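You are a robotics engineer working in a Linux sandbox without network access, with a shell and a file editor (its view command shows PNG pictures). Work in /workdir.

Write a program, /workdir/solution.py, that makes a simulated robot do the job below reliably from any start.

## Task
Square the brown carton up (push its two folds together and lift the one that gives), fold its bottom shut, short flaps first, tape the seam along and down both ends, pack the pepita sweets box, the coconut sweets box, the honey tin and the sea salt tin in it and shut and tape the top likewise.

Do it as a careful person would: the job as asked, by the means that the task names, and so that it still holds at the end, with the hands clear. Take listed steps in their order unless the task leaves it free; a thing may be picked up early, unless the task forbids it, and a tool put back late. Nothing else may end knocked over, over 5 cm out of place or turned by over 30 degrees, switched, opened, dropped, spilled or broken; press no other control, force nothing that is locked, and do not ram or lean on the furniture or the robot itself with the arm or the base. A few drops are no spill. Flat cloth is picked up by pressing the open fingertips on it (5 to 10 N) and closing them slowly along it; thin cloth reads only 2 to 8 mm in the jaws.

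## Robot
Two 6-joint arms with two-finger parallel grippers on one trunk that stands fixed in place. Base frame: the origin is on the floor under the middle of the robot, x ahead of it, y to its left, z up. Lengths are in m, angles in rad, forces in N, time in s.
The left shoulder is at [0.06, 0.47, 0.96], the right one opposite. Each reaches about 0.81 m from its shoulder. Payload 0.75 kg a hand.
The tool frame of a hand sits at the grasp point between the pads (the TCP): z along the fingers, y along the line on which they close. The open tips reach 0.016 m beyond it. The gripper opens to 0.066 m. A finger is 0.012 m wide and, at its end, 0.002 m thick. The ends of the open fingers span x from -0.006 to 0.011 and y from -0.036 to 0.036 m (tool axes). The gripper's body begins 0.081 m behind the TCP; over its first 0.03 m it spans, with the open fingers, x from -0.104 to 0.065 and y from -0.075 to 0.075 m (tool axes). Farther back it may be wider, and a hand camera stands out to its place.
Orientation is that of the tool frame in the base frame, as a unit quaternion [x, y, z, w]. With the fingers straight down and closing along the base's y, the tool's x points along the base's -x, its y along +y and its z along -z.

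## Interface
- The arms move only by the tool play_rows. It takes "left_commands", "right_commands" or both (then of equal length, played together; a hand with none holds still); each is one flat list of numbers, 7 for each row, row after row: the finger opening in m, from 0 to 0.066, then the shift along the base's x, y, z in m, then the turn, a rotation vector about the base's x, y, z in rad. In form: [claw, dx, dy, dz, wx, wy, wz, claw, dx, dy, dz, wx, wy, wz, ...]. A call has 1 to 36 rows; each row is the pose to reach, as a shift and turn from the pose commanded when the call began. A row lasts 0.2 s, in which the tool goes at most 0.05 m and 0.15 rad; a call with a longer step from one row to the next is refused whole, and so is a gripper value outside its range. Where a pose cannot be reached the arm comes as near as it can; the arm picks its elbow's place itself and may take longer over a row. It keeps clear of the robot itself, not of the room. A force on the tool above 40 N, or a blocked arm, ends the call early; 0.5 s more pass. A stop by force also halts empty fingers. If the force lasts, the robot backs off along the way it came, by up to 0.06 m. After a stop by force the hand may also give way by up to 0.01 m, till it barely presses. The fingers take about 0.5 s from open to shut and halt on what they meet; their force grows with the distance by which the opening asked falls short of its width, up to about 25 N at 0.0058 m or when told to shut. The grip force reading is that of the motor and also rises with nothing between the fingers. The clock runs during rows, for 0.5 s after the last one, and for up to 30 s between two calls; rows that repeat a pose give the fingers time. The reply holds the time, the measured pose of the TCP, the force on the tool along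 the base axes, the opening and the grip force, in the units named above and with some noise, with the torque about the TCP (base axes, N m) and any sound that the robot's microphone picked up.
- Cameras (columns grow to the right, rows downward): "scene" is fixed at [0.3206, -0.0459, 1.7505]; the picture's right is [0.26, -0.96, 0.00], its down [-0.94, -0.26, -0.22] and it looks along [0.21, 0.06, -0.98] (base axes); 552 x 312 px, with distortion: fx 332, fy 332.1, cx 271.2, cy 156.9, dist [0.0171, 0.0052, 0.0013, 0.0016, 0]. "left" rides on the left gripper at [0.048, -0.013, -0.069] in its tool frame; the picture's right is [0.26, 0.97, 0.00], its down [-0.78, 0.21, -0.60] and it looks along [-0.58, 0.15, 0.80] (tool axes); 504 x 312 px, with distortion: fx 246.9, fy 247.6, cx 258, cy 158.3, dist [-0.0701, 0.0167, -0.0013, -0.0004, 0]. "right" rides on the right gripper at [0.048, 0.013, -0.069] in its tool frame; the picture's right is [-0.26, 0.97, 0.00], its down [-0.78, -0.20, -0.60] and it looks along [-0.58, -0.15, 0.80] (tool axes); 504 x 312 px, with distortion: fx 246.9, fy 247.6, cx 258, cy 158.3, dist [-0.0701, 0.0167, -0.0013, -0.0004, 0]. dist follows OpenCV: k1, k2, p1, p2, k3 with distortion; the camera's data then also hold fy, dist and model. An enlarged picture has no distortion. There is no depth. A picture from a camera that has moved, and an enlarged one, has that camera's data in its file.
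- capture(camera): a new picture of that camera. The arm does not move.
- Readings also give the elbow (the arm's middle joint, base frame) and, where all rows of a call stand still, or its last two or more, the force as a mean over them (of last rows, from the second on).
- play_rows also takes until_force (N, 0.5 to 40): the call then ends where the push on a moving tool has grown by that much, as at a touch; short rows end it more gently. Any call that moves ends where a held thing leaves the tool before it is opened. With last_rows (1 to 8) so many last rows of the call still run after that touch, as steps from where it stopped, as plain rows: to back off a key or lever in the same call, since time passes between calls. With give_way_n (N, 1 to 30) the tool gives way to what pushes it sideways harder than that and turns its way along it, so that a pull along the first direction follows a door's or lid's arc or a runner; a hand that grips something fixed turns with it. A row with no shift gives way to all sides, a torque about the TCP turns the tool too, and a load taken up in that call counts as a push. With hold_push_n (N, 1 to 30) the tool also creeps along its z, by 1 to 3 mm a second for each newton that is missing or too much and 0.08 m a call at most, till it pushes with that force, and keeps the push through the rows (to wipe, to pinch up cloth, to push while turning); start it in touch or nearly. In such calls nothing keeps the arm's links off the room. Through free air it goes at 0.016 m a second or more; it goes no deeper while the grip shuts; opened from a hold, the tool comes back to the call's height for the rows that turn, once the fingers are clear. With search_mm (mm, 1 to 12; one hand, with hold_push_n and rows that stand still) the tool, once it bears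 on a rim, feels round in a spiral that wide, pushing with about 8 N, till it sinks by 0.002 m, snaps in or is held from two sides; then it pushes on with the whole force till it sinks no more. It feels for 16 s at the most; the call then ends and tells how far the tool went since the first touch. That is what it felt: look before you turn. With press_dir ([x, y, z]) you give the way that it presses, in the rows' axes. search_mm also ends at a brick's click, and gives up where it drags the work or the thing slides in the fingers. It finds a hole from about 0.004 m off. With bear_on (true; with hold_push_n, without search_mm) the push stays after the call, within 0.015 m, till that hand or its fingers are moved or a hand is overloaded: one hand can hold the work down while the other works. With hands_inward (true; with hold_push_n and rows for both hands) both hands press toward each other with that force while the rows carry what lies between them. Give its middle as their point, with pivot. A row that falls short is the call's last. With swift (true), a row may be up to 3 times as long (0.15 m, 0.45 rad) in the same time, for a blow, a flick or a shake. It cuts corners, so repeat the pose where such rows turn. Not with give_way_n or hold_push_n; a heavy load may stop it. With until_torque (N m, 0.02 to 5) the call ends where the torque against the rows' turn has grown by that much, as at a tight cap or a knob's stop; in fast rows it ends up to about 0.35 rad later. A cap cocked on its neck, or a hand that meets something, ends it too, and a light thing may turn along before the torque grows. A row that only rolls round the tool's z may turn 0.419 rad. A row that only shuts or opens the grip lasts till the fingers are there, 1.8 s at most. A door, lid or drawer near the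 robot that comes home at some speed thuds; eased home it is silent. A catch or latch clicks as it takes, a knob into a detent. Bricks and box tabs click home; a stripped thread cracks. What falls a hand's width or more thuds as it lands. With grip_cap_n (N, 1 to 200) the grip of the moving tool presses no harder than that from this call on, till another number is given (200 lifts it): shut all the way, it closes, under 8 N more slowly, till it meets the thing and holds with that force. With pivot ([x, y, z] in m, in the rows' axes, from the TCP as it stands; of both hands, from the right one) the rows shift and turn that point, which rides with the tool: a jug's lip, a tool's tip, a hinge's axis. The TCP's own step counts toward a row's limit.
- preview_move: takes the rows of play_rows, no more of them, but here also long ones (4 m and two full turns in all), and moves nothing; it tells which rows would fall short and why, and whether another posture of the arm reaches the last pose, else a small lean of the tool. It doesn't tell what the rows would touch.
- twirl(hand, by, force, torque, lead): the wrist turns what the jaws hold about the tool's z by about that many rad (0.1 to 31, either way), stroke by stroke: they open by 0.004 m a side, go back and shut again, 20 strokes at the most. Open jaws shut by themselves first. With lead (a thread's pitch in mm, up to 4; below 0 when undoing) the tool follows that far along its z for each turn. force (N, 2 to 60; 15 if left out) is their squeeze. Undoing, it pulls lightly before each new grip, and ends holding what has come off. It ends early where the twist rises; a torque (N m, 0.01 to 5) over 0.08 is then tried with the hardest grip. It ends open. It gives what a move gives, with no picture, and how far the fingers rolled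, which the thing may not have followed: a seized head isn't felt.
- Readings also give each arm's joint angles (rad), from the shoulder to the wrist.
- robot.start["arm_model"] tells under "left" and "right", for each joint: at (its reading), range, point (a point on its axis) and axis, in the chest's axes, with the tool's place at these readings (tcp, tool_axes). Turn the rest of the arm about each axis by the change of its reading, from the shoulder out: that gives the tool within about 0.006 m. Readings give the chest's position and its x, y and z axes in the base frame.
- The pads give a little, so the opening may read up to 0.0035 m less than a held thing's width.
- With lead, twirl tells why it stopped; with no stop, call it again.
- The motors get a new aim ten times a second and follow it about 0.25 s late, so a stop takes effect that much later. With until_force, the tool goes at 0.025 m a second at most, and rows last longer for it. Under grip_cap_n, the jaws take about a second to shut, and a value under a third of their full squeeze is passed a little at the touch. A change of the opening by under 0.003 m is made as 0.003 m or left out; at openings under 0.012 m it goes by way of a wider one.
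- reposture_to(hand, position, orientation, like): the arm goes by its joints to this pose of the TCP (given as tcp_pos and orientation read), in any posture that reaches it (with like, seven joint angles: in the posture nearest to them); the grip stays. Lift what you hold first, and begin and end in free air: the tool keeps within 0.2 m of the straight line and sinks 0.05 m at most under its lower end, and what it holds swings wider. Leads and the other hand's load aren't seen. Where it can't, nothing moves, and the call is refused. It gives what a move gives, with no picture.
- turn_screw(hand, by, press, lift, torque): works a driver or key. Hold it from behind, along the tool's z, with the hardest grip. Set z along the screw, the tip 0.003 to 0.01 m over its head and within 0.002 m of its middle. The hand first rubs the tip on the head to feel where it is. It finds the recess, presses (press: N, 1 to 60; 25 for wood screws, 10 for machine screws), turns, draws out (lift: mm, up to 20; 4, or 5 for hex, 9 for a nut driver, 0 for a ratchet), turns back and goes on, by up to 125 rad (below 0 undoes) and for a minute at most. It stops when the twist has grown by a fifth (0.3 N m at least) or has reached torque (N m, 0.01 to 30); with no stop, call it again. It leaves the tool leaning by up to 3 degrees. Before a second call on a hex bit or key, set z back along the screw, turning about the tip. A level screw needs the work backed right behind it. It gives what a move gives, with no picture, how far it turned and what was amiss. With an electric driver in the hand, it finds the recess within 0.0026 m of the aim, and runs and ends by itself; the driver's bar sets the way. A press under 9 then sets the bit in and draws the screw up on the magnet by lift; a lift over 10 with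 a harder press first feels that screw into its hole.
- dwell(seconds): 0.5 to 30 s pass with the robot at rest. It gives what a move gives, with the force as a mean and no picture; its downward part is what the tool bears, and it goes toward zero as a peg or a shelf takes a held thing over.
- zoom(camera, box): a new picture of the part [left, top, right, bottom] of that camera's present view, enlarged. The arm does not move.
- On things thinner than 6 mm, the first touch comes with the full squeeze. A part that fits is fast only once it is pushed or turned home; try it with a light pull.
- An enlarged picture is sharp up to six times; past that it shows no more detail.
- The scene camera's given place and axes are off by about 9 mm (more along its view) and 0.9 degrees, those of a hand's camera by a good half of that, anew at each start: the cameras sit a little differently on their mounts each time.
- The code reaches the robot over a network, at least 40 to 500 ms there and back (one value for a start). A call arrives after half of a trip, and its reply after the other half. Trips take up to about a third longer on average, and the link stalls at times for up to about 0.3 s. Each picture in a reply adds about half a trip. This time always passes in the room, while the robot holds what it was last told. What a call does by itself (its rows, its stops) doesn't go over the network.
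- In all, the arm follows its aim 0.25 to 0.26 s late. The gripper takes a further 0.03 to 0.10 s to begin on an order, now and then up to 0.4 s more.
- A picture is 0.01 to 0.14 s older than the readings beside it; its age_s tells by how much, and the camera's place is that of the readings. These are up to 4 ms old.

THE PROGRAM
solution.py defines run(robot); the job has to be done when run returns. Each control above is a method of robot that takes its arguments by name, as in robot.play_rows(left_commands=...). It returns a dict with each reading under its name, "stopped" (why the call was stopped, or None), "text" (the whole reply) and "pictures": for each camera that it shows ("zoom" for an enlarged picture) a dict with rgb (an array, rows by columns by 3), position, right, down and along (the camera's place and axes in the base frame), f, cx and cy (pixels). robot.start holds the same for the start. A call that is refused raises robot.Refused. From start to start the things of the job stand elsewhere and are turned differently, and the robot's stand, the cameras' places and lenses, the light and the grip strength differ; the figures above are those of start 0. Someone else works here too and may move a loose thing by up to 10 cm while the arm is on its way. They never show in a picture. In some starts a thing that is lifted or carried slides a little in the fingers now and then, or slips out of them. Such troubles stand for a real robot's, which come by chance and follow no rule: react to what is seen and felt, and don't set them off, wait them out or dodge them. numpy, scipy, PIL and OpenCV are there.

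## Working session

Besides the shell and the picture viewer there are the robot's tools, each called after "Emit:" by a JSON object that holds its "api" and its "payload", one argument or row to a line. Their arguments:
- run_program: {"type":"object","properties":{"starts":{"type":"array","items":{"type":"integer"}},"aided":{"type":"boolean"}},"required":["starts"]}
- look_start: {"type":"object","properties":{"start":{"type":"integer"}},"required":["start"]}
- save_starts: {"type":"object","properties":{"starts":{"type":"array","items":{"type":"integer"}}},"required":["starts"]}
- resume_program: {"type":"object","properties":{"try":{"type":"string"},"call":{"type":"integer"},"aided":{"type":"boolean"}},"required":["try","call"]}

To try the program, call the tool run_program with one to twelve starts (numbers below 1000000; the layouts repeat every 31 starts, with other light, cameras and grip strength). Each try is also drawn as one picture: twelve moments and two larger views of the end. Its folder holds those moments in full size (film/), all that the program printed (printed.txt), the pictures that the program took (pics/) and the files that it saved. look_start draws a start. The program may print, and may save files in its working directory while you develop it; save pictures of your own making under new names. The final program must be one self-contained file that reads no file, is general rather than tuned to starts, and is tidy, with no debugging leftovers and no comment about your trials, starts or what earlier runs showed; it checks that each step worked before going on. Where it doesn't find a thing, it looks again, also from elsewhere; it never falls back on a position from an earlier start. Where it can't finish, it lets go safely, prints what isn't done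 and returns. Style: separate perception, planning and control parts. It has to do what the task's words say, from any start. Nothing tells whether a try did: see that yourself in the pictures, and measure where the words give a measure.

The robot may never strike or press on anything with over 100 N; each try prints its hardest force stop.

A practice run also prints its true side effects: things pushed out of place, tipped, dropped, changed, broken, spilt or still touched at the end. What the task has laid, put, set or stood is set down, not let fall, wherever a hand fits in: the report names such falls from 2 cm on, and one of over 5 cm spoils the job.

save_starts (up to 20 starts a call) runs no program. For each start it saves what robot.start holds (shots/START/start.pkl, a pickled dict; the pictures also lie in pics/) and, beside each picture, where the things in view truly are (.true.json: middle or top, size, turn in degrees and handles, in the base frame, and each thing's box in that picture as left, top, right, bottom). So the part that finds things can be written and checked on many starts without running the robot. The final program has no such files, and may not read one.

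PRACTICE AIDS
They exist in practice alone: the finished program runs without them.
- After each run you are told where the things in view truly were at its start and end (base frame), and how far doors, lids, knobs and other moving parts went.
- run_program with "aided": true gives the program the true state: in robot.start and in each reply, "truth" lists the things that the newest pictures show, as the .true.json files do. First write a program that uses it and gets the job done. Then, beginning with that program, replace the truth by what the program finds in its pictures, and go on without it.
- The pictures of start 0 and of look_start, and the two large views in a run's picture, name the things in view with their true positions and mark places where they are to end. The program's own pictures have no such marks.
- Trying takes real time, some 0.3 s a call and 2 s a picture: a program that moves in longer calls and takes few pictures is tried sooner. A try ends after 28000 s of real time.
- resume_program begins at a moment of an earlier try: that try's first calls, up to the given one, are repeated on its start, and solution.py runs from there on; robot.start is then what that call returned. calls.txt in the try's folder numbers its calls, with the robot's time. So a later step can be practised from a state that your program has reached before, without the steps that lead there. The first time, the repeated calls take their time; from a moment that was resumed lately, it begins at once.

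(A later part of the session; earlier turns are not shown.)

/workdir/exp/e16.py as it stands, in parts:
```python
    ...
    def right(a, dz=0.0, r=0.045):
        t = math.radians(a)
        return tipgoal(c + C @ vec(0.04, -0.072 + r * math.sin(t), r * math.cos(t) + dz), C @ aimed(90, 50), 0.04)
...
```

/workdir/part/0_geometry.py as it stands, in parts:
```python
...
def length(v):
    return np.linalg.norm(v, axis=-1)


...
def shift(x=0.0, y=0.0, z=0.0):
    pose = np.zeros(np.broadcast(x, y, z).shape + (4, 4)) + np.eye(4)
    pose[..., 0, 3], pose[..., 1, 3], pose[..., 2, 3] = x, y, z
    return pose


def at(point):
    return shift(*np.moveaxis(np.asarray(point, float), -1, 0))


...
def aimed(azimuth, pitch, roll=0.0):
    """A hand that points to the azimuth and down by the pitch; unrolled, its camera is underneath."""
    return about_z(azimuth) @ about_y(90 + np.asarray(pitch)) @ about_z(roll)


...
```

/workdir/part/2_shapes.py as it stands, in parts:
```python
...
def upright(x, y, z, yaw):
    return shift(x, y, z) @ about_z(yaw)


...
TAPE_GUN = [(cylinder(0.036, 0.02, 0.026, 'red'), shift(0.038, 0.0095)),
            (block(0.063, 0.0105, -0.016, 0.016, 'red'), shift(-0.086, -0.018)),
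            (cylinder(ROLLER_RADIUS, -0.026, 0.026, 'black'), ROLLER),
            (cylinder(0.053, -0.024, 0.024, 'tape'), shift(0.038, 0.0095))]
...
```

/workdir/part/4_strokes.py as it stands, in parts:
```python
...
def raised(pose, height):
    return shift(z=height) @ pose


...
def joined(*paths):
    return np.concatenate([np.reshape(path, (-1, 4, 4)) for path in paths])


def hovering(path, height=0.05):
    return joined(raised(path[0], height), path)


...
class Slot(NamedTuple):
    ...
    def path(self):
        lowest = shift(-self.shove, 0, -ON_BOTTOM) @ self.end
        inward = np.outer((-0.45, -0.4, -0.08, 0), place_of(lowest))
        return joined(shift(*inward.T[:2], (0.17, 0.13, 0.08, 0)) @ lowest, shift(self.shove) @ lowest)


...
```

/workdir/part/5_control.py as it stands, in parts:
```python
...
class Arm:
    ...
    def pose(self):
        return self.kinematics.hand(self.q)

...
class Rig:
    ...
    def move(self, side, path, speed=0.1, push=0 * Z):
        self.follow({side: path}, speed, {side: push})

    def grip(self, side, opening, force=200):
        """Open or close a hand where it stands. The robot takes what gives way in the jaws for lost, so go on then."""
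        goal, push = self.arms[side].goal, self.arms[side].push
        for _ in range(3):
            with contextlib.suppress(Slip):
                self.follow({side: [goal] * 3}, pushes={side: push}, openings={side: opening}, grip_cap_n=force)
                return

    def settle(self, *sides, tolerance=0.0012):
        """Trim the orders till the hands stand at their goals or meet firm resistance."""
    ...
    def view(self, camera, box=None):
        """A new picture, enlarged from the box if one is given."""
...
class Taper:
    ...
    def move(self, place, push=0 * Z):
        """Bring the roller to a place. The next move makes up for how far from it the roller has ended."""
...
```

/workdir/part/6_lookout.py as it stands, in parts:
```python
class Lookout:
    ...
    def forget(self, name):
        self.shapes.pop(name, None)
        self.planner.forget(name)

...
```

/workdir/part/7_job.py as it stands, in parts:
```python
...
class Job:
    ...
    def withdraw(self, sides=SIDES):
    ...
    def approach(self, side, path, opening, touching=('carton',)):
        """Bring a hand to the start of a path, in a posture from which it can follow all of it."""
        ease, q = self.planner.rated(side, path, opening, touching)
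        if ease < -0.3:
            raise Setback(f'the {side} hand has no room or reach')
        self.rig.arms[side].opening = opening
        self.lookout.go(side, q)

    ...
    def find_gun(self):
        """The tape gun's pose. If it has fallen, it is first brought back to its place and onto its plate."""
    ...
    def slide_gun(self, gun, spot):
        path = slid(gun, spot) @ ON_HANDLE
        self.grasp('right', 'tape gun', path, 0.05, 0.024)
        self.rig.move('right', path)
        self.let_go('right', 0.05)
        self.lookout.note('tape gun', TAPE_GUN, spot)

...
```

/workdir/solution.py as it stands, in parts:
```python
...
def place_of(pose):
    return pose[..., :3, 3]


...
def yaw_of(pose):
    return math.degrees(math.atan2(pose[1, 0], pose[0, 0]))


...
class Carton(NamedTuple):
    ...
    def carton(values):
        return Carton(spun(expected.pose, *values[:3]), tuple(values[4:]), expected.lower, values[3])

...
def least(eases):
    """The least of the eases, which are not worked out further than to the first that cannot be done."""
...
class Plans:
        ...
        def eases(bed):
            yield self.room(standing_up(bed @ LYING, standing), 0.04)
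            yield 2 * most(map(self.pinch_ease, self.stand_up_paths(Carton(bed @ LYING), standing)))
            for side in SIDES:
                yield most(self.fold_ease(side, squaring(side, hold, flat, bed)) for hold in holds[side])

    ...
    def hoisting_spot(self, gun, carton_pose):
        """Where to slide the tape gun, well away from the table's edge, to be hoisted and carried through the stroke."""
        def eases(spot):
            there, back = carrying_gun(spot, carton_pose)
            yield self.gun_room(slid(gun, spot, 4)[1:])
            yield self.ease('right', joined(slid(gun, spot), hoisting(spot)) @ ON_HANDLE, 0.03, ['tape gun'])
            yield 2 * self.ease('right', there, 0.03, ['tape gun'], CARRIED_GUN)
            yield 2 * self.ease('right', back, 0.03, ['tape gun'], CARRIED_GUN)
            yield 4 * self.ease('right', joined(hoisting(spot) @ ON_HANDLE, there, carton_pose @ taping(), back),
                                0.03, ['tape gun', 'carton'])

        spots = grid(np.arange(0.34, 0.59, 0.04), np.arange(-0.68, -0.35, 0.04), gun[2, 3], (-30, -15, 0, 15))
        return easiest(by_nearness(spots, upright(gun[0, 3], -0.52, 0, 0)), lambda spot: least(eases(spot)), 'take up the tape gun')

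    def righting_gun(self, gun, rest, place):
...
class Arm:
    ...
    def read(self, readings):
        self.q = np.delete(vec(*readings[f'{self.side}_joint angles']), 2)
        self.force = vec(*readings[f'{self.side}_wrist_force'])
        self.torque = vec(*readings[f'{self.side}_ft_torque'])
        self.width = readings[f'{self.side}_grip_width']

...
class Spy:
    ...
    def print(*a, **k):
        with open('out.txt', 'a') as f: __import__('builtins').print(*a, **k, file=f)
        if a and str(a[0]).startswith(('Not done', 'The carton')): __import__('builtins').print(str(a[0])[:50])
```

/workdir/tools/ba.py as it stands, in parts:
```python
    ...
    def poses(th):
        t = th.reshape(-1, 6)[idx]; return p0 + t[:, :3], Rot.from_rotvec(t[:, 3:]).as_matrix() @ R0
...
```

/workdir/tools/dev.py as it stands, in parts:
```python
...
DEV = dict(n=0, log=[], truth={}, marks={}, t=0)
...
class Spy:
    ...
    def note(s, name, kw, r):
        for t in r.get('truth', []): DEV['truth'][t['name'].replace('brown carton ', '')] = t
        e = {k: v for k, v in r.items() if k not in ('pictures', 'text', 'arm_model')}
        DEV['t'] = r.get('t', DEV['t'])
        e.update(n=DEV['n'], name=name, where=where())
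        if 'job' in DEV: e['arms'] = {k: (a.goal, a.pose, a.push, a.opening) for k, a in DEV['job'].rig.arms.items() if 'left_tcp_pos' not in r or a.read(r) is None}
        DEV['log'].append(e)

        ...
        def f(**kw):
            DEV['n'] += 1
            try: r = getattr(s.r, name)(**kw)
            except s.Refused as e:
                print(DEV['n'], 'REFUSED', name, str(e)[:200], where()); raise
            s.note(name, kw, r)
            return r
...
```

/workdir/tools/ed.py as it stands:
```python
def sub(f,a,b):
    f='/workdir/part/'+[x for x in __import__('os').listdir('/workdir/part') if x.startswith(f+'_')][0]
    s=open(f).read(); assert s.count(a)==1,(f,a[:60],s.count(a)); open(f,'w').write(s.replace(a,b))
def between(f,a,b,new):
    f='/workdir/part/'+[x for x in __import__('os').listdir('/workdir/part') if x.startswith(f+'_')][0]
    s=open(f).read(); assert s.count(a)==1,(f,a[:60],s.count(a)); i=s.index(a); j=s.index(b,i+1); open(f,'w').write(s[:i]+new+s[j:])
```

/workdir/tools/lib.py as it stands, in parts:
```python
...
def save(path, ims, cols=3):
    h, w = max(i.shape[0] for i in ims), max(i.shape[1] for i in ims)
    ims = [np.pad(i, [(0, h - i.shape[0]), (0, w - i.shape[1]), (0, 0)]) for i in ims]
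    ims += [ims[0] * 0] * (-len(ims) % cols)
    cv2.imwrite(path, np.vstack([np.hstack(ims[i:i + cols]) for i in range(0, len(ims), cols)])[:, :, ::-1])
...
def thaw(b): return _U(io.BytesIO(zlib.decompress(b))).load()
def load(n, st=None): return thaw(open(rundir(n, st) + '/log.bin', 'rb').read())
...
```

```bash
cd /workdir && cat > /tmp/e1.py <<'EOF'
exec(open('/workdir/tools/ed.py').read())
sub('4z', "lambda spot: least(eases(spot)), 'take up the tape gun')", "lambda spot: least(eases(spot)),\n                       'take up the tape gun')")
EOF
python3 /tmp/e1.py; cat > /tmp/t20.py <<'EOF'
exec(open('/workdir/tools/lib.py').read())
for run,st in [(90,33),(89,16),(89,19),(90,39),(94,20),(94,23),(90,48)]:
    log,marks=load(run,st)
    for c in [e['n'] for e in log if 'shut' in e.get('tags',[])][:2]:
        job=thaw(marks[c])[0]; g=job.lookout.poses['tape gun']; t=time.time()
        s=job.plans.hoisting_spot(g,job.carton.pose); print(run,st,place_of(g)[:2].round(2),round(yaw_of(g)),'->',place_of(s)[:2].round(2),round(yaw_of(s)),'%.1fs'%(time.time()-t))
EOF
python3 /tmp/t20.py; cp -r part backup/part_096; tools/mk final; grep -c "" solution.py; grep -n "DEV\|# dev\|mark(" solution.py | head -3
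```

```text
90 33 [ 0.57 -0.58] 2 -> [ 0.54 -0.52] -30 0.1s
90 33 [ 0.57 -0.57] 3 -> [ 0.54 -0.52] -30 0.1s
89 16 [ 0.53 -0.62] -6 -> [ 0.54 -0.52] -30 0.1s
89 16 [ 0.53 -0.62] -6 -> [ 0.54 -0.52] -30 0.1s
89 19 [ 0.4  -0.68] 1 -> [ 0.38 -0.52] -15 0.1s
89 19 [ 0.4  -0.67] 3 -> [ 0.38 -0.52] -15 0.1s
90 39 [ 0.48 -0.7 ] 1 -> [ 0.46 -0.52] -15 0.0s
90 39 [ 0.48 -0.7 ] 1 -> [ 0.46 -0.52] -15 0.0s
94 20 [ 0.39 -0.72] -3 -> [ 0.38 -0.52] -15 0.0s
94 20 [ 0.39 -0.72] 0 -> [ 0.38 -0.52] -15 0.1s
94 23 [ 0.47 -0.65] -1 -> [ 0.46 -0.52] -15 0.0s
2626
Traceback (most recent call last):
  File "/tmp/t20.py", line 3, in <module>
    log,marks=load(run,st)
              ~~~~^^^^^^^^
  File "<string>", line 22, in load
FileNotFoundError: [Errno 2] No such file or directory: '/workdir/runs/090_start48/log.bin'
```

Emit:
{"api": "run_program", "payload": {
  "starts": [24,25,26,27]
}}

```text
start 24: the program ran to its end; ended at 1619 s after 895 calls; force stops 0; side effects: none; picture: runs/096_start24/film.png
truly, at the start (base frame, m): brown carton middle [0.421, -0.15, 0.732], turned -84.0 degrees; pepita sweets box middle [0.365, 0.051, 0.753], turned 89.0 degrees; brown carton inside top [0.377, -0.155, 0.803], turned -84.0 degrees; coconut sweets box middle [0.455, 0.16, 0.758], turned 97.0 degrees; honey tin middle [0.46, 0.055, 0.759], turned 93.0 degrees; sea salt tin middle [0.359, 0.155, 0.759], turned 93.0 degrees; brown carton back wall middle [0.436, -0.289, 0.741], turned to 178.0 degrees (shut 90.0, open 0.0); parts board middle [0.41, 0.103, 0.734], turned 93.0 degrees; brown carton back top flap middle [0.522, -0.28, 0.741], turned to 0.0 degrees (shut 90.0, open 0.0); brown carton back bottom flap middle [0.351, -0.299, 0.741], turned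 to 0.0 degrees (shut 90.0, open 0.0); brown carton left wall middle [0.417, -0.121, 0.738], turned to 2.0 degrees (shut 90.0, open 0.0); brown carton front top flap middle [0.507, -0.141, 0.732], turned to 0.0 degrees (shut 90.0, open 0.0); brown carton front bottom flap middle [0.335, -0.16, 0.732], turned to 0.0 degrees (shut 90.0, open 0.0); brown carton left top flap middle [0.499, -0.111, 0.738], turned to 0.0 degrees (shut 90.0, open 0.0); brown carton left bottom flap middle [0.336, -0.13, 0.738], turned to 0.0 degrees (shut 90.0, open 0.0); red tape gun middle [0.479, -0.54, 0.759], turned 0.0 degrees
truly, at the end (base frame, m): brown carton middle [0.41, -0.012, 0.851], turned -172.0 degrees; pepita sweets box middle [0.365, 0.051, 0.753], turned 89.0 degrees; brown carton inside top [0.421, -0.083, 0.896], turned -172.0 degrees; coconut sweets box middle [0.455, 0.16, 0.758], turned 97.0 degrees; honey tin middle [0.46, 0.055, 0.759], turned 93.0 degrees; sea salt tin middle [0.359, 0.155, 0.759], turned 93.0 degrees; brown carton back bottom flap middle [0.42, -0.127, 0.924], turned to 53.0 degrees (shut 90.0, open 0.0); brown carton back wall middle [0.425, -0.155, 0.851], turned to 92.8 degrees (shut 90.0, open 0.0); brown carton right bottom flap middle [0.352, -0.094, 0.898], turned to 91.0 degrees (shut 90.0, open 0.0); brown carton right wall middle [0.317, -0.098, 0.851], turned to 87.2 degrees (shut 90.0, open 0.0)
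truly, parts that move: brown carton back wall turns from 90 (shut) to 0 (open) degrees: 178 at the start, 45 to 178 on the way, 92.8 at the end; brown carton back top flap turns from 90 (shut) to 0 (open) degrees: 0 at the start, -1.2 to 2.4 on the way, 1.4 at the end; brown carton back bottom flap turns from 90 (shut) to 0 (open) degrees: 0 at the start, -1.3 to 90.4 on the way, 53 at the end; brown carton left wall turns from 90 (shut) to 0 (open) degrees: 2 at the start, 2 to 135 on the way, 87.2 at the end; brown carton front top flap turns from 90 (shut) to 0 (open) degrees: 0 at the start, -0.9 to 2.7 on the way, 0 at the end; brown carton front bottom flap turns from 90 (shut) to 0 (open) degrees: 0 at the start, 0 to 90.4 on the way, 52.4 at the end; brown carton left top flap turns from 90 (shut) to 0 (open) degrees: 0 at the start, 0 to 0 on the way, 0 at the end; brown carton left bottom flap turns from 90 (shut) to 0 (open) degrees: 0 at the start, 0 to 97 on the way, 88.7 at the end
Done: find the things
Done: make room
Setback: no room or reach to square the carton up
Done: square the carton up
Done: stand it up
The tape gun has slipped from the hand.
Setback: the strip of tape is not whole
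Setback: no room or reach to get at the tape gun
Setback: no room or reach to get at the tape gun
Setback: no room or reach to get at the tape gun
Setback: no room or reach to get at the tape gun
Not done: shut and tape its bottom; turn it over; move it to be packed; pack the honey tin; pack the sea salt tin; pack the coconut sweets box; pack the pepita sweets box; shut and tape its top; put the tape gun back

start 25: the program ran to its end; ended at 1644 s after 1154 calls; force stops 0; side effects: none; picture: runs/096_start25/film.png
truly, at the start (base frame, m): brown carton middle [0.54, -0.183, 0.732], turned -102.0 degrees; pepita sweets box middle [0.545, 0.236, 0.753], turned -6.0 degrees; brown carton inside top [0.496, -0.174, 0.803], turned -102.0 degrees; coconut sweets box middle [0.646, 0.136, 0.758], turned 2.0 degrees; honey tin middle [0.541, 0.14, 0.759], turned -2.0 degrees; sea salt tin middle [0.65, 0.232, 0.759], turned -2.0 degrees; brown carton left bottom flap middle [0.465, -0.137, 0.738], turned to 0.0 degrees (shut 90.0, open 0.0); brown carton front bottom flap middle [0.455, -0.165, 0.732], turned to 0.0 degrees (shut 90.0, open 0.0); parts board middle [0.593, 0.186, 0.734], turned -2.0 degrees; brown carton back bottom flap middle [0.427, -0.302, 0.741], turned to 0.0 degrees (shut 90.0, open 0.0); brown carton left wall middle [0.546, -0.154, 0.738], turned to 2.0 degrees (shut 90.0, open 0.0); brown carton back wall middle [0.511, -0.32, 0.741], turned to 178.0 degrees (shut 90.0, open 0.0); brown carton left top flap middle [0.627, -0.17, 0.738], turned to 0.0 degrees (shut 90.0, open 0.0); brown carton front top flap middle [0.624, -0.201, 0.732], turned to 0.0 degrees (shut 90.0, open 0.0)
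truly, at the end (base frame, m): brown carton middle [0.496, -0.032, 0.782], turned -11.0 degrees; red tape gun middle [0.542, -0.523, 0.759], turned -3.0 degrees; brown carton back top flap middle [0.482, -0.139, 0.833], turned to 90.2 degrees (shut 90.0, open 0.0)
truly, parts that move: brown carton left bottom flap turns from 90 (shut) to 0 (open) degrees: 0 at the start, 0 to 96.7 on the way, 89.7 at the end; brown carton front bottom flap turns from 90 (shut) to 0 (open) degrees: 0 at the start, 0 to 90.3 on the way, 90 at the end; brown carton back bottom flap turns from 90 (shut) to 0 (open) degrees: 0 at the start, -0.4 to 90.4 on the way, 90 at the end; brown carton left wall turns from 90 (shut) to 0 (open) degrees: 2 at the start, 2 to 135 on the way, 87.2 at the end; brown carton back wall turns from 90 (shut) to 0 (open) degrees: 178 at the start, 45 to 178 on the way, 92.8 at the end; brown carton left top flap turns from 90 (shut) to 0 (open) degrees: 0 at the start, 0 to 149.7 on the way, 90 at the end; brown carton front top flap turns from 90 (shut) to 0 (open) degrees: 0 at the start, -0.3 to 90.3 on the way, 89.8 at the end; brown carton back top flap turns from 90 (shut) to 0 (open) degrees: 0 at the start, -3.1 to 90.4 on the way, 90.2 at the end
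Done: find the things
Done: make room
Done: square the carton up
Done: stand it up
Done: shut and tape its bottom
Done: turn it over
Done: move it to be packed
Done: pack the honey tin
Done: pack the sea salt tin
Done: pack the coconut sweets box
Done: pack the pepita sweets box
Setback: the strip of tape is not whole
Done: shut and tape its top
Done: put the tape gun back
The carton is packed and taped shut.

start 26: the program ran to its end; ended at 1591 s after 1074 calls; force stops 0; side effects: none; picture: runs/096_start26/film.png
truly, at the start (base frame, m): brown carton middle [0.45, -0.174, 0.732], turned -90.0 degrees; pepita sweets box middle [0.461, 0.212, 0.753], turned -19.0 degrees; brown carton inside top [0.406, -0.173, 0.803], turned -90.0 degrees; coconut sweets box middle [0.538, 0.092, 0.758], turned -11.0 degrees; honey tin middle [0.437, 0.119, 0.759], turned -15.0 degrees; sea salt tin middle [0.563, 0.185, 0.759], turned -15.0 degrees; brown carton left bottom flap middle [0.368, -0.143, 0.738], turned to 0.0 degrees (shut 90.0, open 0.0); brown carton front bottom flap middle [0.364, -0.173, 0.732], turned to 0.0 degrees (shut 90.0, open 0.0); brown carton left wall middle [0.451, -0.144, 0.738], turned to 2.0 degrees (shut 90.0, open 0.0); brown carton back bottom flap middle [0.363, -0.313, 0.741], turned to 0.0 degrees (shut 90.0, open 0.0); parts board middle [0.497, 0.153, 0.734], turned -15.0 degrees; brown carton back wall middle [0.45, -0.314, 0.741], turned to 178.0 degrees (shut 90.0, open 0.0); brown carton left top flap middle [0.533, -0.144, 0.738], turned to 0.0 degrees (shut 90.0, open 0.0); brown carton front top flap middle [0.537, -0.174, 0.732], turned to 0.0 degrees (shut 90.0, open 0.0); brown carton back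 top flap middle [0.536, -0.314, 0.741], turned to 0.0 degrees (shut 90.0, open 0.0)
truly, at the end (base frame, m): brown carton middle [0.485, -0.024, 0.782], turned -8.0 degrees; red tape gun middle [0.502, -0.554, 0.759], turned -4.0 degrees; brown carton back top flap middle [0.476, -0.132, 0.833], turned to 90.3 degrees (shut 90.0, open 0.0)
truly, parts that move: brown carton left bottom flap turns from 90 (shut) to 0 (open) degrees: 0 at the start, -0.1 to 96.6 on the way, 89.7 at the end; brown carton front bottom flap turns from 90 (shut) to 0 (open) degrees: 0 at the start, -0.7 to 90.4 on the way, 90 at the end; brown carton left wall turns from 90 (shut) to 0 (open) degrees: 2 at the start, 2 to 135 on the way, 87.2 at the end; brown carton back bottom flap turns from 90 (shut) to 0 (open) degrees: 0 at the start, 0 to 90.4 on the way, 90 at the end; brown carton back wall turns from 90 (shut) to 0 (open) degrees: 178 at the start, 45 to 178 on the way, 92.8 at the end; brown carton left top flap turns from 90 (shut) to 0 (open) degrees: 0 at the start, 0 to 148 on the way, 89.9 at the end; brown carton front top flap turns from 90 (shut) to 0 (open) degrees: 0 at the start, -0.1 to 90.3 on the way, 90.2 at the end; brown carton back top flap turns from 90 (shut) to 0 (open) degrees: 0 at the start, -4.1 to 90.4 on the way, 90.3 at the end
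Done: find the things
Done: make room
Done: square the carton up
Done: stand it up
Done: shut and tape its bottom
Done: turn it over
Done: move it to be packed
Done: pack the honey tin
Done: pack the sea salt tin
Setback: stopped in row 9 (left hand): the held thing left the tool; the commanded pose is now the measured one
Setback: stopped in row 8 (right hand): the held thing left the tool; the commanded pose is now the measured one
Setback: stopped in row 12 (right hand): the held thing left the tool; the commanded pose is now the measured one
Done: pack the coconut sweets box
Done: pack the pepita sweets box
Done: shut and tape its top
Done: put the tape gun back
The carton is packed and taped shut.

start 27: the program ran to its end; ended at 1495 s after 989 calls; force stops 0; side effects: none; picture: runs/096_start27/film.png
truly, at the start (base frame, m): brown carton middle [0.355, -0.241, 0.732], turned -77.0 degrees; pepita sweets box middle [0.535, 0.147, 0.753], turned -86.0 degrees; brown carton inside top [0.312, -0.251, 0.803], turned -77.0 degrees; coconut sweets box middle [0.454, 0.029, 0.758], turned -78.0 degrees; honey tin middle [0.439, 0.133, 0.759], turned -82.0 degrees; sea salt tin middle [0.549, 0.043, 0.759], turned -82.0 degrees; brown carton back top flap middle [0.471, -0.358, 0.741], turned to 0.0 degrees (shut 90.0, open 0.0); brown carton back wall middle [0.386, -0.377, 0.741], turned to 178.0 degrees (shut 90.0, open 0.0); parts board middle [0.494, 0.09, 0.734], turned -82.0 degrees; brown carton back bottom flap middle [0.302, -0.396, 0.741], turned to 0.0 degrees (shut 90.0, open 0.0); brown carton front top flap middle [0.44, -0.222, 0.732], turned to 0.0 degrees (shut 90.0, open 0.0); brown carton left top flap middle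 [0.429, -0.193, 0.738], turned to 0.0 degrees (shut 90.0, open 0.0); brown carton left wall middle [0.349, -0.211, 0.738], turned to 2.0 degrees (shut 90.0, open 0.0); red tape gun middle [0.419, -0.603, 0.759], turned -7.0 degrees; brown carton front bottom flap middle [0.271, -0.26, 0.732], turned to 0.0 degrees (shut 90.0, open 0.0); brown carton left bottom flap middle [0.268, -0.23, 0.738], turned to 0.0 degrees (shut 90.0, open 0.0)
truly, at the end (base frame, m): brown carton middle [0.474, -0.047, 0.782], turned -8.0 degrees; red tape gun middle [0.419, -0.604, 0.759], turned -6.0 degrees; brown carton back top flap middle [0.462, -0.155, 0.833], turned to 90.2 degrees (shut 90.0, open 0.0); brown carton back wall middle [0.457, -0.19, 0.782], turned to 91.5 degrees (shut 90.0, open 0.0); brown carton left top flap middle [0.4, -0.108, 0.829], turned to 89.9 degrees (shut 90.0, open 0.0)
truly, parts that move: brown carton back top flap turns from 90 (shut) to 0 (open) degrees: 0 at the start, -3.4 to 90.3 on the way, 90.2 at the end; brown carton back wall turns from 90 (shut) to 0 (open) degrees: 178 at the start, 45 to 178 on the way, 91.5 at the end; brown carton back bottom flap turns from 90 (shut) to 0 (open) degrees: 0 at the start, -0.3 to 90.3 on the way, 90 at the end; brown carton front top flap turns from 90 (shut) to 0 (open) degrees: 0 at the start, -0.2 to 90.3 on the way, 89.7 at the end; brown carton left top flap turns from 90 (shut) to 0 (open) degrees: 0 at the start, 0 to 143.4 on the way, 89.9 at the end; brown carton left wall turns from 90 (shut) to 0 (open) degrees: 2 at the start, 2 to 135 on the way, 88.5 at the end; brown carton front bottom flap turns from 90 (shut) to 0 (open) degrees: 0 at the start, 0 to 90.3 on the way, 90 at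 the end; brown carton left bottom flap turns from 90 (shut) to 0 (open) degrees: 0 at the start, 0 to 94.6 on the way, 89.7 at the end
Done: find the things
Done: make room
Done: square the carton up
Done: stand it up
Done: shut and tape its bottom
Done: turn it over
Done: move it to be packed
Done: pack the honey tin
Setback: the sea salt tin has been moved
Done: pack the sea salt tin
Done: pack the coconut sweets box
Done: pack the pepita sweets box
Done: shut and tape its top
Done: put the tape gun back
The carton is packed and taped shut.
```

View /workdir/runs/096_start24/film.png

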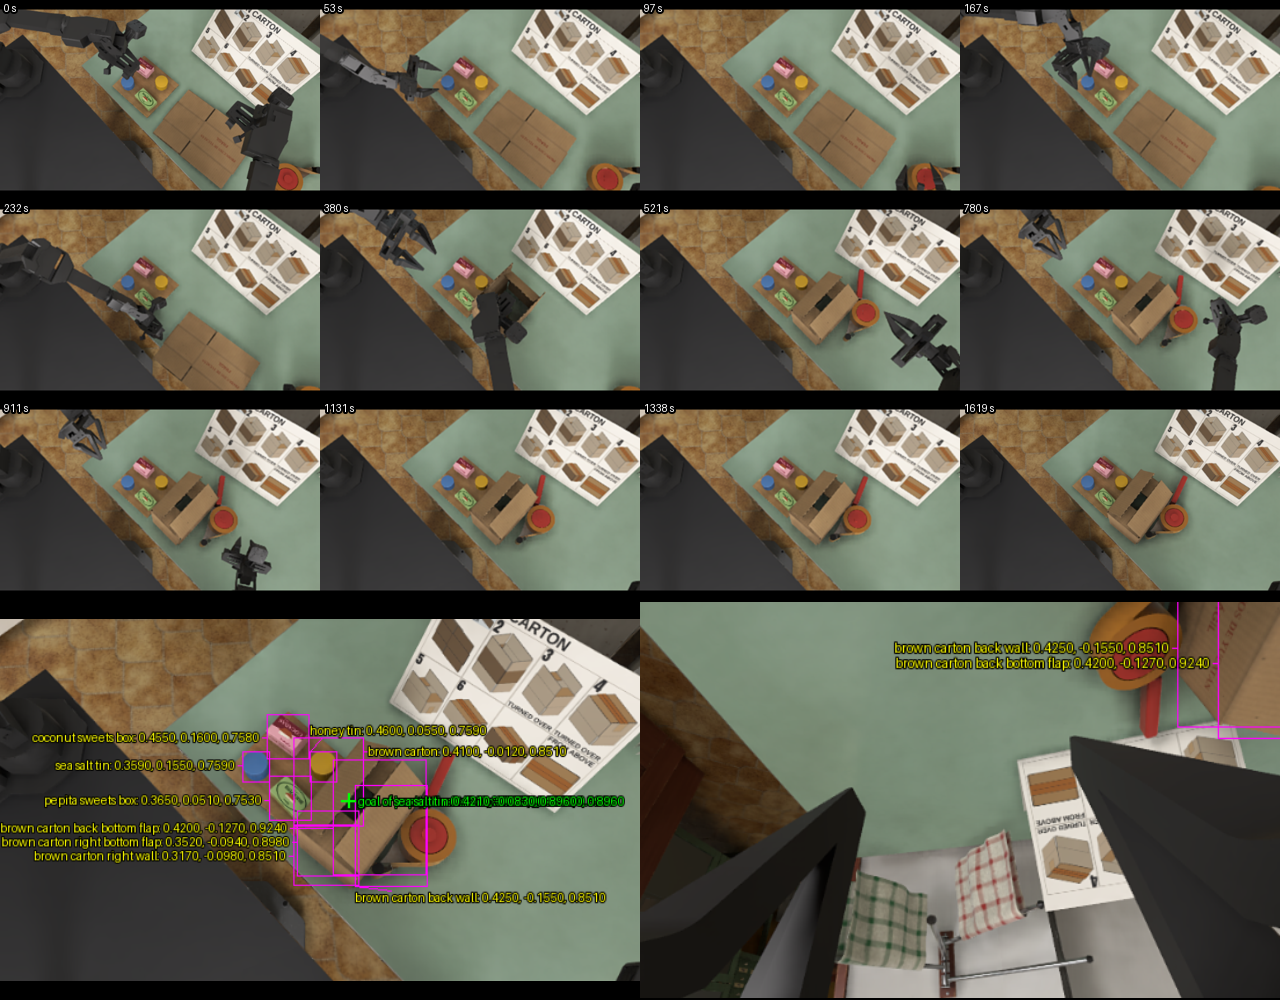

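```bash
cd /workdir && ls runs/096_start24 && grep -n "left the tool" runs/096_start24/calls.txt | cut -c1-200; sed -n '1,3p' runs/096_start24/calls.txt | cut -c1-200; ls runs/096_start24/pics | wc -l; ls runs/096_start24/pics | grep png | tail -3
```

```text
calls.txt
film
film.png
pics
printed.txt
solution.py
1 2.8 s play_rows
2 3.6 s reposture_to
3 5.6 s play_rows
478
945_zoom.png
948_right.png
949_zoom.png
```

```bash
cd /workdir && cat > /tmp/t20.py <<'EOF'
exec(open('/workdir/tools/lib.py').read())
for run,st in [(79,1),(83,15),(84,9),(84,17),(94,20)]:
    try: log,marks=load(run,st)
    except Exception as x: print(run,st,repr(x)[:60]); continue
    for i,e in enumerate(log):
        if 'left the tool' in (e.get('stopped') or '') and 'gun' in e['where']+'' or 'left the tool' in (e.get('stopped') or '') and 'tape' in e['where']:
            later=[t for f in log[i+1:i+40] for t in f.get('truth',[]) if t['name']=='red tape gun']
            print(run,st,e['n'],e['where'][-50:],e['right_tcp_pos'],e['stopped'][:18],later and (later[-1]['centre'],later[-1]['yaw'],later[-1].get('tilt')))
EOF
python3 /tmp/t20.py 2>&1 | cut -c1-220; awk '$2>440 && $2<530' runs/096_start24/calls.txt | tr '\n' ';' | sed 's/play_rows/p/g; s/ s / /g' | cut -c1-900; echo; sed -n '/^def leaflet_extent/,/^def [a-z_]*(.*):$/p' part/2_shapes.py; sed -n '/^def aimed/,/^def [a-z_]*(.*):$/p;/^def hovering/,/^def [a-z_]*(.*):$/p' part/4_strokes.py part/0_geometry.py | head -30
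```

```text
83 15 366 ape_seam:2240>put_gun_down:2247>bear_gun:2278>move [0.4064, -0.4931, 1.0571] stopped in row 31  []
84 9 452 >use_gun:2277>put_gun_down:2282>bear_gun:2315>move [0.5552, -0.5449, 0.8723] stopped in row 13  ([0.587, -0.525, 0.757], 69.0, 176)
84 17 347 m:2239>use_gun:2270>lay_tape:2293>line_up>fly>move [0.5021, -0.0751, 1.0907] stopped in row 1 ( []
94 20 457 567>tape_seam:2426>use_gun:2453>bear_gun:2509>move [0.4404, -0.3687, 1.1103] stopped in row 31  ([0.521, -0.591, 0.758], -10.0, 174)
294 440.2 p;295 442.6 p;296 444.6 p;297 445.6 p;298 446.6 p;299 447.6 p;300 448.6 p;301 450.4 p;302 454.7 p;303 455.5 p;304 456.7 p;305 457.7 p;306 459.1 p;307 460.1 p;308 461.3 p;309 462.5 p;310 463.5 p;311 464.9 p;312 468.3 p;313 469.1 p;314 469.9 p;315 470.7 p;316 471.8 p;317 472.6 p;318 473.8 p;319 476.3 p;320 477.4 p;321 477.5 capture;322 477.7 zoom;323 484.2 p;324 485.0 p;325 485.1 capture;326 485.2 zoom;327 490.1 p;328 490.9 p;329 491.7 p;330 492.5 p;331 493.3 p;332 493.4 capture;333 493.5 zoom;334 495.1 p;335 495.9 p;336 497.3 p;337 500.5 p;338 506.1 p;339 513.4 p;340 517.4 p;341 521.2 p;342 522.1 reposture_to;343 522.9 p;344 526.9 p;345 527.7 reposture_to;

def leaflet_extent(marks, table_point):
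    """A box round the leaflet that leans back behind the work: its corners and its pose."""
    offsets = marks - table_point
    marks = marks[(offsets > (0.1, -0.45, 0.06)).all(1) & (offsets < (0.5, 0.45, 0.35)).all(1)]
    if len(marks) < 20:
        return [(0.17, -0.3, 0), (0.5, 0.3, 0.3)], at(table_point)
    terms, weights = np.c_[np.ones(len(marks)), marks[:, 2] - table_point[2]], np.ones(len(marks))
    for _ in range(6):
        foot, lean = np.linalg.lstsq(terms * weights[:, None], marks[:, 0] * weights, rcond=None)[0]
        weights = 1 / (1 + ((terms @ (foot, lean) - marks[:, 0]) / 0.015) ** 2)
    right, left = np.percentile(marks[weights > 0.3, 1], (2, 98))
    pose = shift(foot, 0, table_point[2]) @ about_y(math.degrees(math.atan(lean)))
    return [(-0.005, right - 0.04, 0), (0.2, left + 0.04, 0.33)], pose


def hovering(path, height=0.05):
    return joined(raised(path[0], height), path)


def slid(start, end, count=13):
def aimed(azimuth, pitch, roll=0.0):
    """A hand that points to the azimuth and down by the pitch; unrolled, its camera is underneath."""
    return about_z(azimuth) @ about_y(90 + np.asarray(pitch)) @ about_z(roll)


def filled_in(paths, step, turn):
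```

View /workdir/runs/096_start25/film.png

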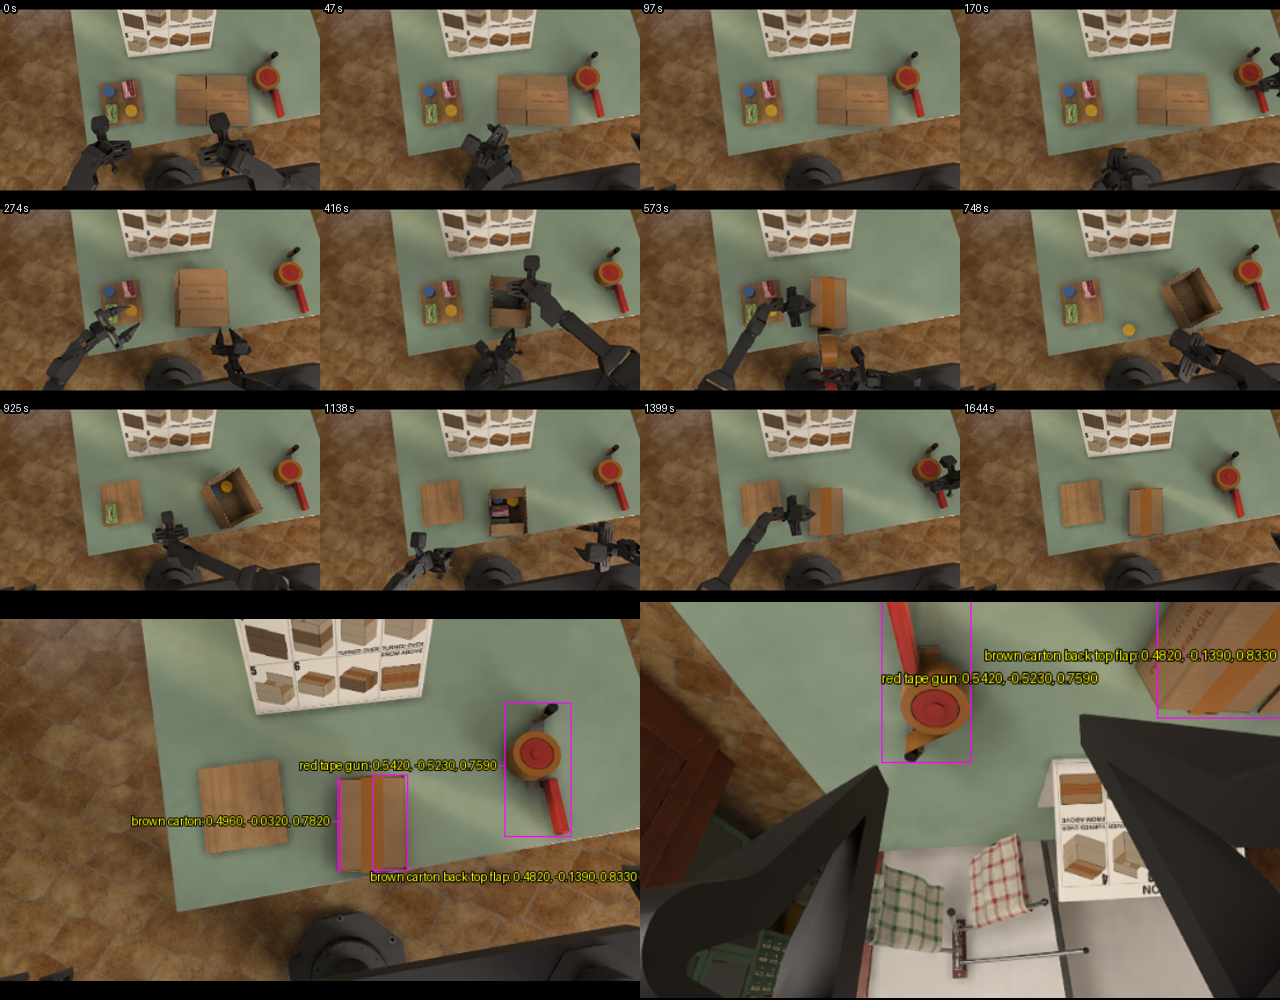

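```bash
cd /workdir && cat > /tmp/t20.py <<'EOF'
exec(open('/workdir/tools/lib.py').read())
calls=[l.split() for l in open('runs/096_start24/calls.txt')]
shots=[int(c[0]) for c in calls if c[-1] in ('capture','zoom')]
fs=sorted(glob.glob('runs/096_start24/pics/*.png'),key=lambda f:int(os.path.basename(f).split('_')[0]))[-len(shots):]
m=dict(zip(shots,fs))
print(''.join(c[-1][0] for c in calls[336:]))
for n,f in m.items():
    if 345<n<440 and 'right' in f:
        j=json.load(open(f[:-4]+'.json')); print(n,np.round(j['position'],2),np.round(j['along'],1))
sel=[n for n in m if 345<n<440]
save('/tmp/a.png',[cv2.imread(m[n])[:,:,::-1] for n in sel[3:15]],4)
EOF
python3 /tmp/t20.py 2>&1 | cut -c1-620
```

```text
ppppprpprppcppczppczppczprpczpppppprpppczppczprpczpppppprpppczppczprpczpppppprpppczppczprpczpppppprpppczppczprpczpppppprpppczppczprpczpppppprpppczppczprpczpppppprpppczppczprpczpppppprpppczppczprpczpppppprpppczppczprpczpppppprpppczppczprpczpppppprpppczppczprpczpppppprpppppppppppczppczprpczpppppprpppczppczprpczpppppprpppczppczprpczpppppprpppczppczprpczpppppprpppczppczprpczpppppprpppczppczprpczpppppprpppczppczprpczpppppprpppczppczprpczpppppprpppczppczprpczpppppprpppczppczprpczpppppprpppczppczprpczpppppprpppczppczppppppczppczppppppczppczppppppczppczpppppppp
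351 [ 0.31 -0.43  1.17] [ 0.4  0.6 -0.7]
355 [ 0.38 -0.52  1.18] [ 0.4  0.1 -0.9]
359 [ 0.55 -0.43  1.16] [ 0.3  0.2 -0.9]
364 [ 0.45 -0.24  0.82] [0.9 0.3 0.3]
376 [ 0.45 -0.51  1.19] [ 0.1  0.1 -1. ]
380 [ 0.59 -0.37  1.18] [ 0.   0.1 -1. ]
385 [ 0.46 -0.24  0.82] [0.9 0.3 0.3]
397 [ 0.4  -0.52  1.29] [ 0.4  0.2 -0.9]
401 [ 0.45 -0.4   1.21] [ 0.5 -0.1 -0.9]
406 [ 0.43 -0.27  0.84] [1.  0.3 0.1]
418 [ 0.52 -0.53  1.27] [ 0.1  0.2 -1. ]
422 [ 0.6  -0.4   1.17] [-0.1  0.3 -0.9]
427 [ 0.43 -0.26  0.84] [0.9 0.3 0.1]
439 [ 0.44 -0.61  1.28] [-0.1  0.4 -0.9]
```

View /tmp/a.png

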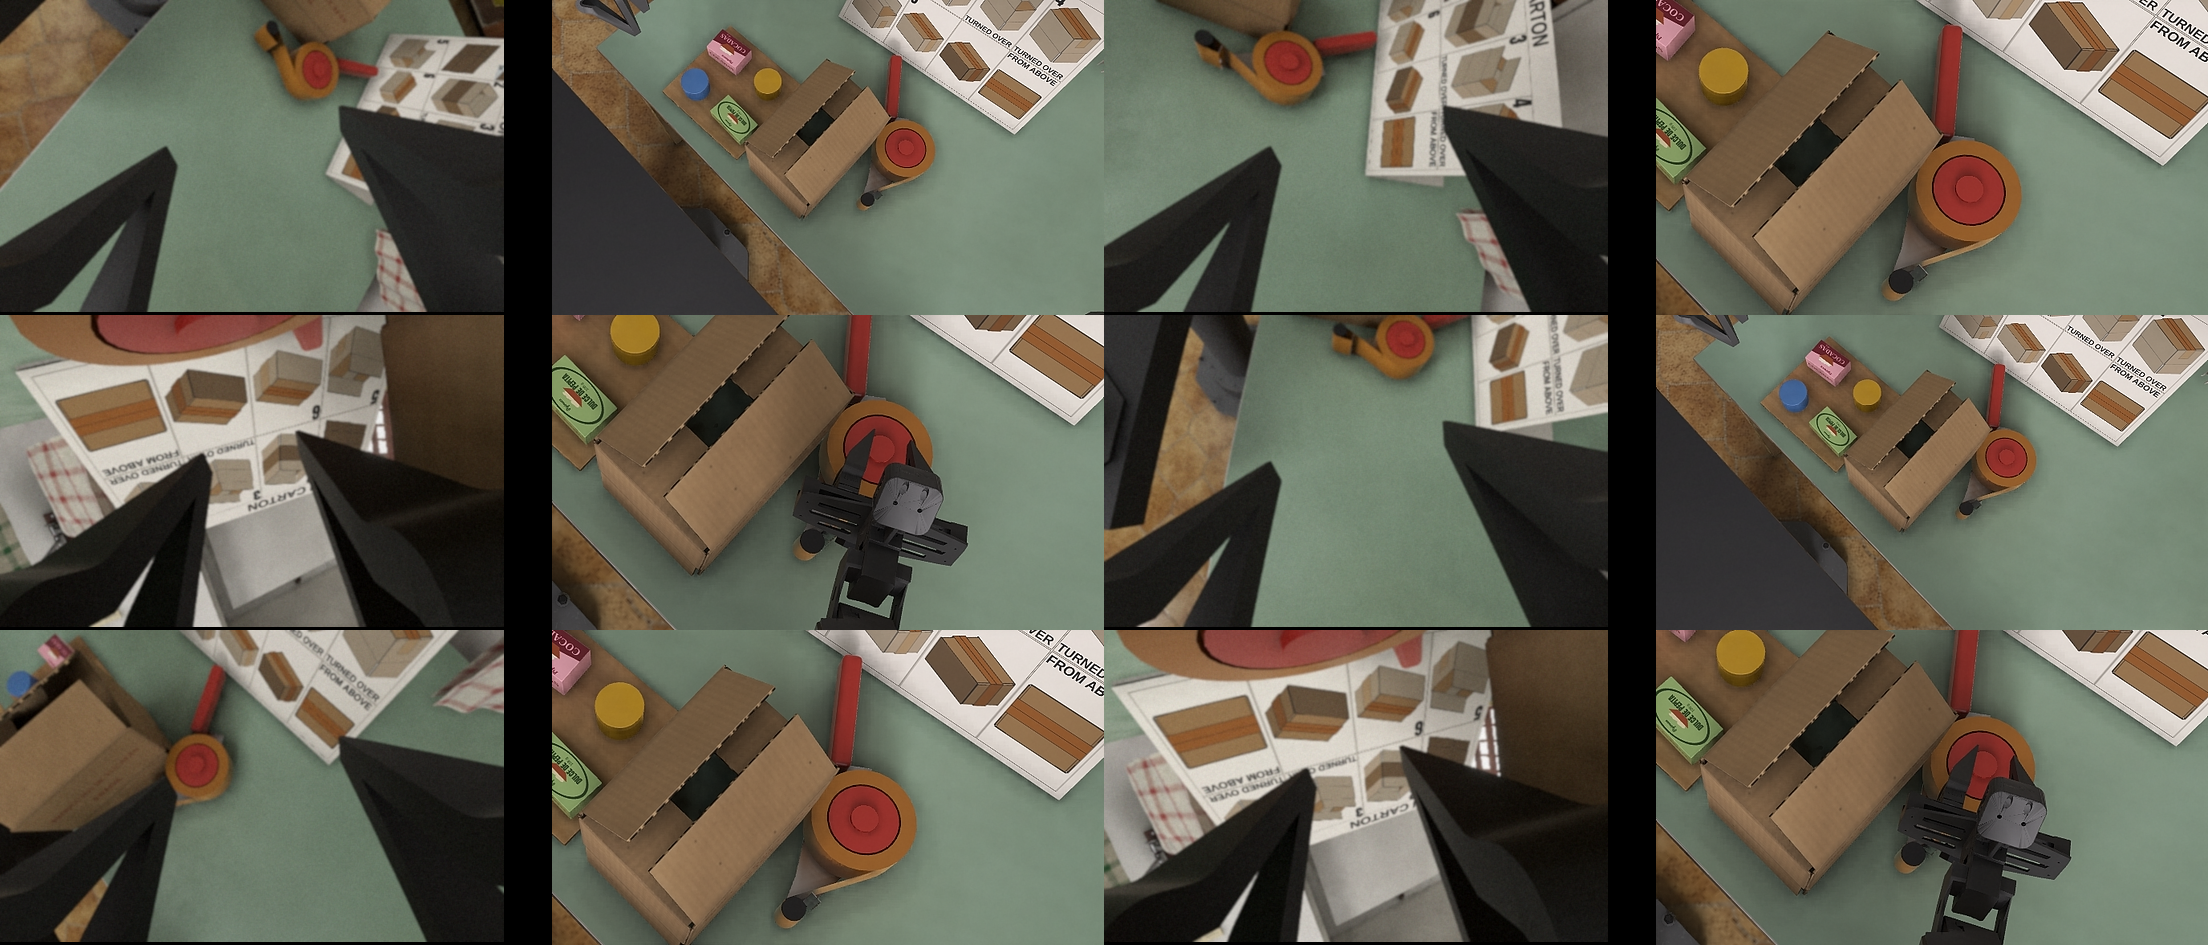

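```bash
cd /workdir && sed -n '80,140p' tools/dev.py; python3 - <<'EOF'
exec(open('/workdir/tools/lib.py').read())
log,marks=load(94,22); print([(e['n'],e['tags']) for e in log if 'tags' in e][:4])
EOF
cat > exp/g1.py <<'EOF'


def true_gun():
    t = [t for t in DEV['log'][-1]['truth'] if t['name'] == 'red tape gun']
    t = t[0] if t else DEV['truth']['red tape gun']
    return upright(*t['centre'], t['yaw'])


def main(job):
    rig = job.rig
    job.withdraw()
    gun = job.find_gun(); rig.view('scene'); bias = at(place_of(gun - true_gun())); home = upright(0.45, -0.6, gun[2, 3], 0)
    job.planner.forget('carton')
    job.slide_gun(gun, home)
    for pitch in (75, 55, 40, 25):
        for mode, force, opening in (('press', 16, 0.035), ('press', 7, 0.035), ('pinch', 6, 0.048)):
            try:
                gun = bias @ true_gun(); job.lookout.note('tape gun', TAPE_GUN, gun)
                top = place_of(gun @ shift(0.038, 0.0095, 0.025))
                start = at(top) @ aimed(10, pitch) @ shift(z=0.006 * (mode == 'pinch'))
                start = raised(start, top[2] - start[2, 3])
                path = joined(start, shift(x=-0.04) @ start, shift(-0.04, 0.04) @ start)
                job.approach('right', hovering(path), opening, ['tape gun'])
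                rig.settle('right')
                rig.move('right', path[0], 0.06); rig.move('right', path[0], push=-force * Z)
                if mode == 'pinch': rig.grip('right', 0)
                out = '%d %s %d w %.3f z %.4f' % (pitch, mode, force, job.right.width, job.right.pose[2, 3] - top[2])
                for p in path[1:]:
                    g0 = true_gun(); rig.move('right', p, 0.06, -force * Z)
                    out += ' | %s %.0f F %s w %.3f' % ((place_of(true_gun() - g0)[:2] * 1e3).round(), yaw_of(true_gun()), job.right.force.round(), job.right.width)
                print(out)
                if mode == 'pinch': rig.grip('right', opening)
                rig.move('right', raised(path[-1], 0.06))
                gun = bias @ true_gun(); job.lookout.note('tape gun', TAPE_GUN, gun)
                if length(place_of(gun - home)) > 0.03 or abs(yaw_of(gun)) > 20:
                    job.lookout.confirm = lambda *a: None
                    job.slide_gun(gun, home)
            except Setback as e:
                print(pitch, mode, 'setback', e); job.withdraw(['right'])
EOF
```

```text
_view = Rig.view
def _logged_view(self, *a):
    v = _view(self, *a); DEV['log'][-1]['view'] = v
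    for e in [e for e in DEV['log'] if 'view' in e][:-12 if DEV['job'].lookout.table_z else 0]: e['view'].rgb = e['view'].smooth = None; e['view']._colours = {}
    return v
Rig.view = _logged_view
_init = Setback.__init__
def _told(self, *a):
    _init(self, *a); print(DEV['n'], 'SETBACK', str(self)[:160], where())
Setback.__init__ = _told


def run(robot):
    RESUME = min(globals()['RESUME'], key=lambda r: abs(r[2] - robot.start['t']), default=None)
    DEV['n'] = RESUME[0] if RESUME else 0
    robot = DEV['robot'] = Spy(robot)
    if RESUME and RESUME[1]:
        job, DEV['truth'] = thaw(base64.b64decode(RESUME[1]))
    else:
        if 'scene' not in robot.start['pictures']:
            robot.start = {**robot.start, 'pictures': robot.capture(camera='scene')['pictures']}
        job = Job(robot)
    DEV['job'] = job
    try:
        main(job) if 'main' in globals() else job.run()
    except Exception:
        print(''.join(traceback.format_exc().splitlines(True)[-7:]) * (sys.exc_info()[0] is not Setback))
    finally:
        mark('end')
        for e in DEV['log']:
            if 'view' in e: e['view']._colours = {}
        open('log.bin', 'wb').write(freeze((DEV['log'], DEV['marks'])))
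        print('calls', DEV['n'], 't', DEV['t'])
Arm.contact = (0, 0, 0); Job.setbacks = Job.strips = 0; Job.gun_fallen = False
if __name__ != 'sol':
    def print(*a, **k):
        with open('out.txt', 'a') as f: __import__('builtins').print(*a, **k, file=f)
        if a and str(a[0]).startswith(('Not done', 'The carton')): __import__('builtins').print(str(a[0])[:50])
[(83, ['find the things']), (102, ['make room']), (112, ['folds']), (137, ['square the carton up'])]
```

```bash
cd /workdir && tools/mk exp/g1.py 94/22:102
```

```text
(no output)
```

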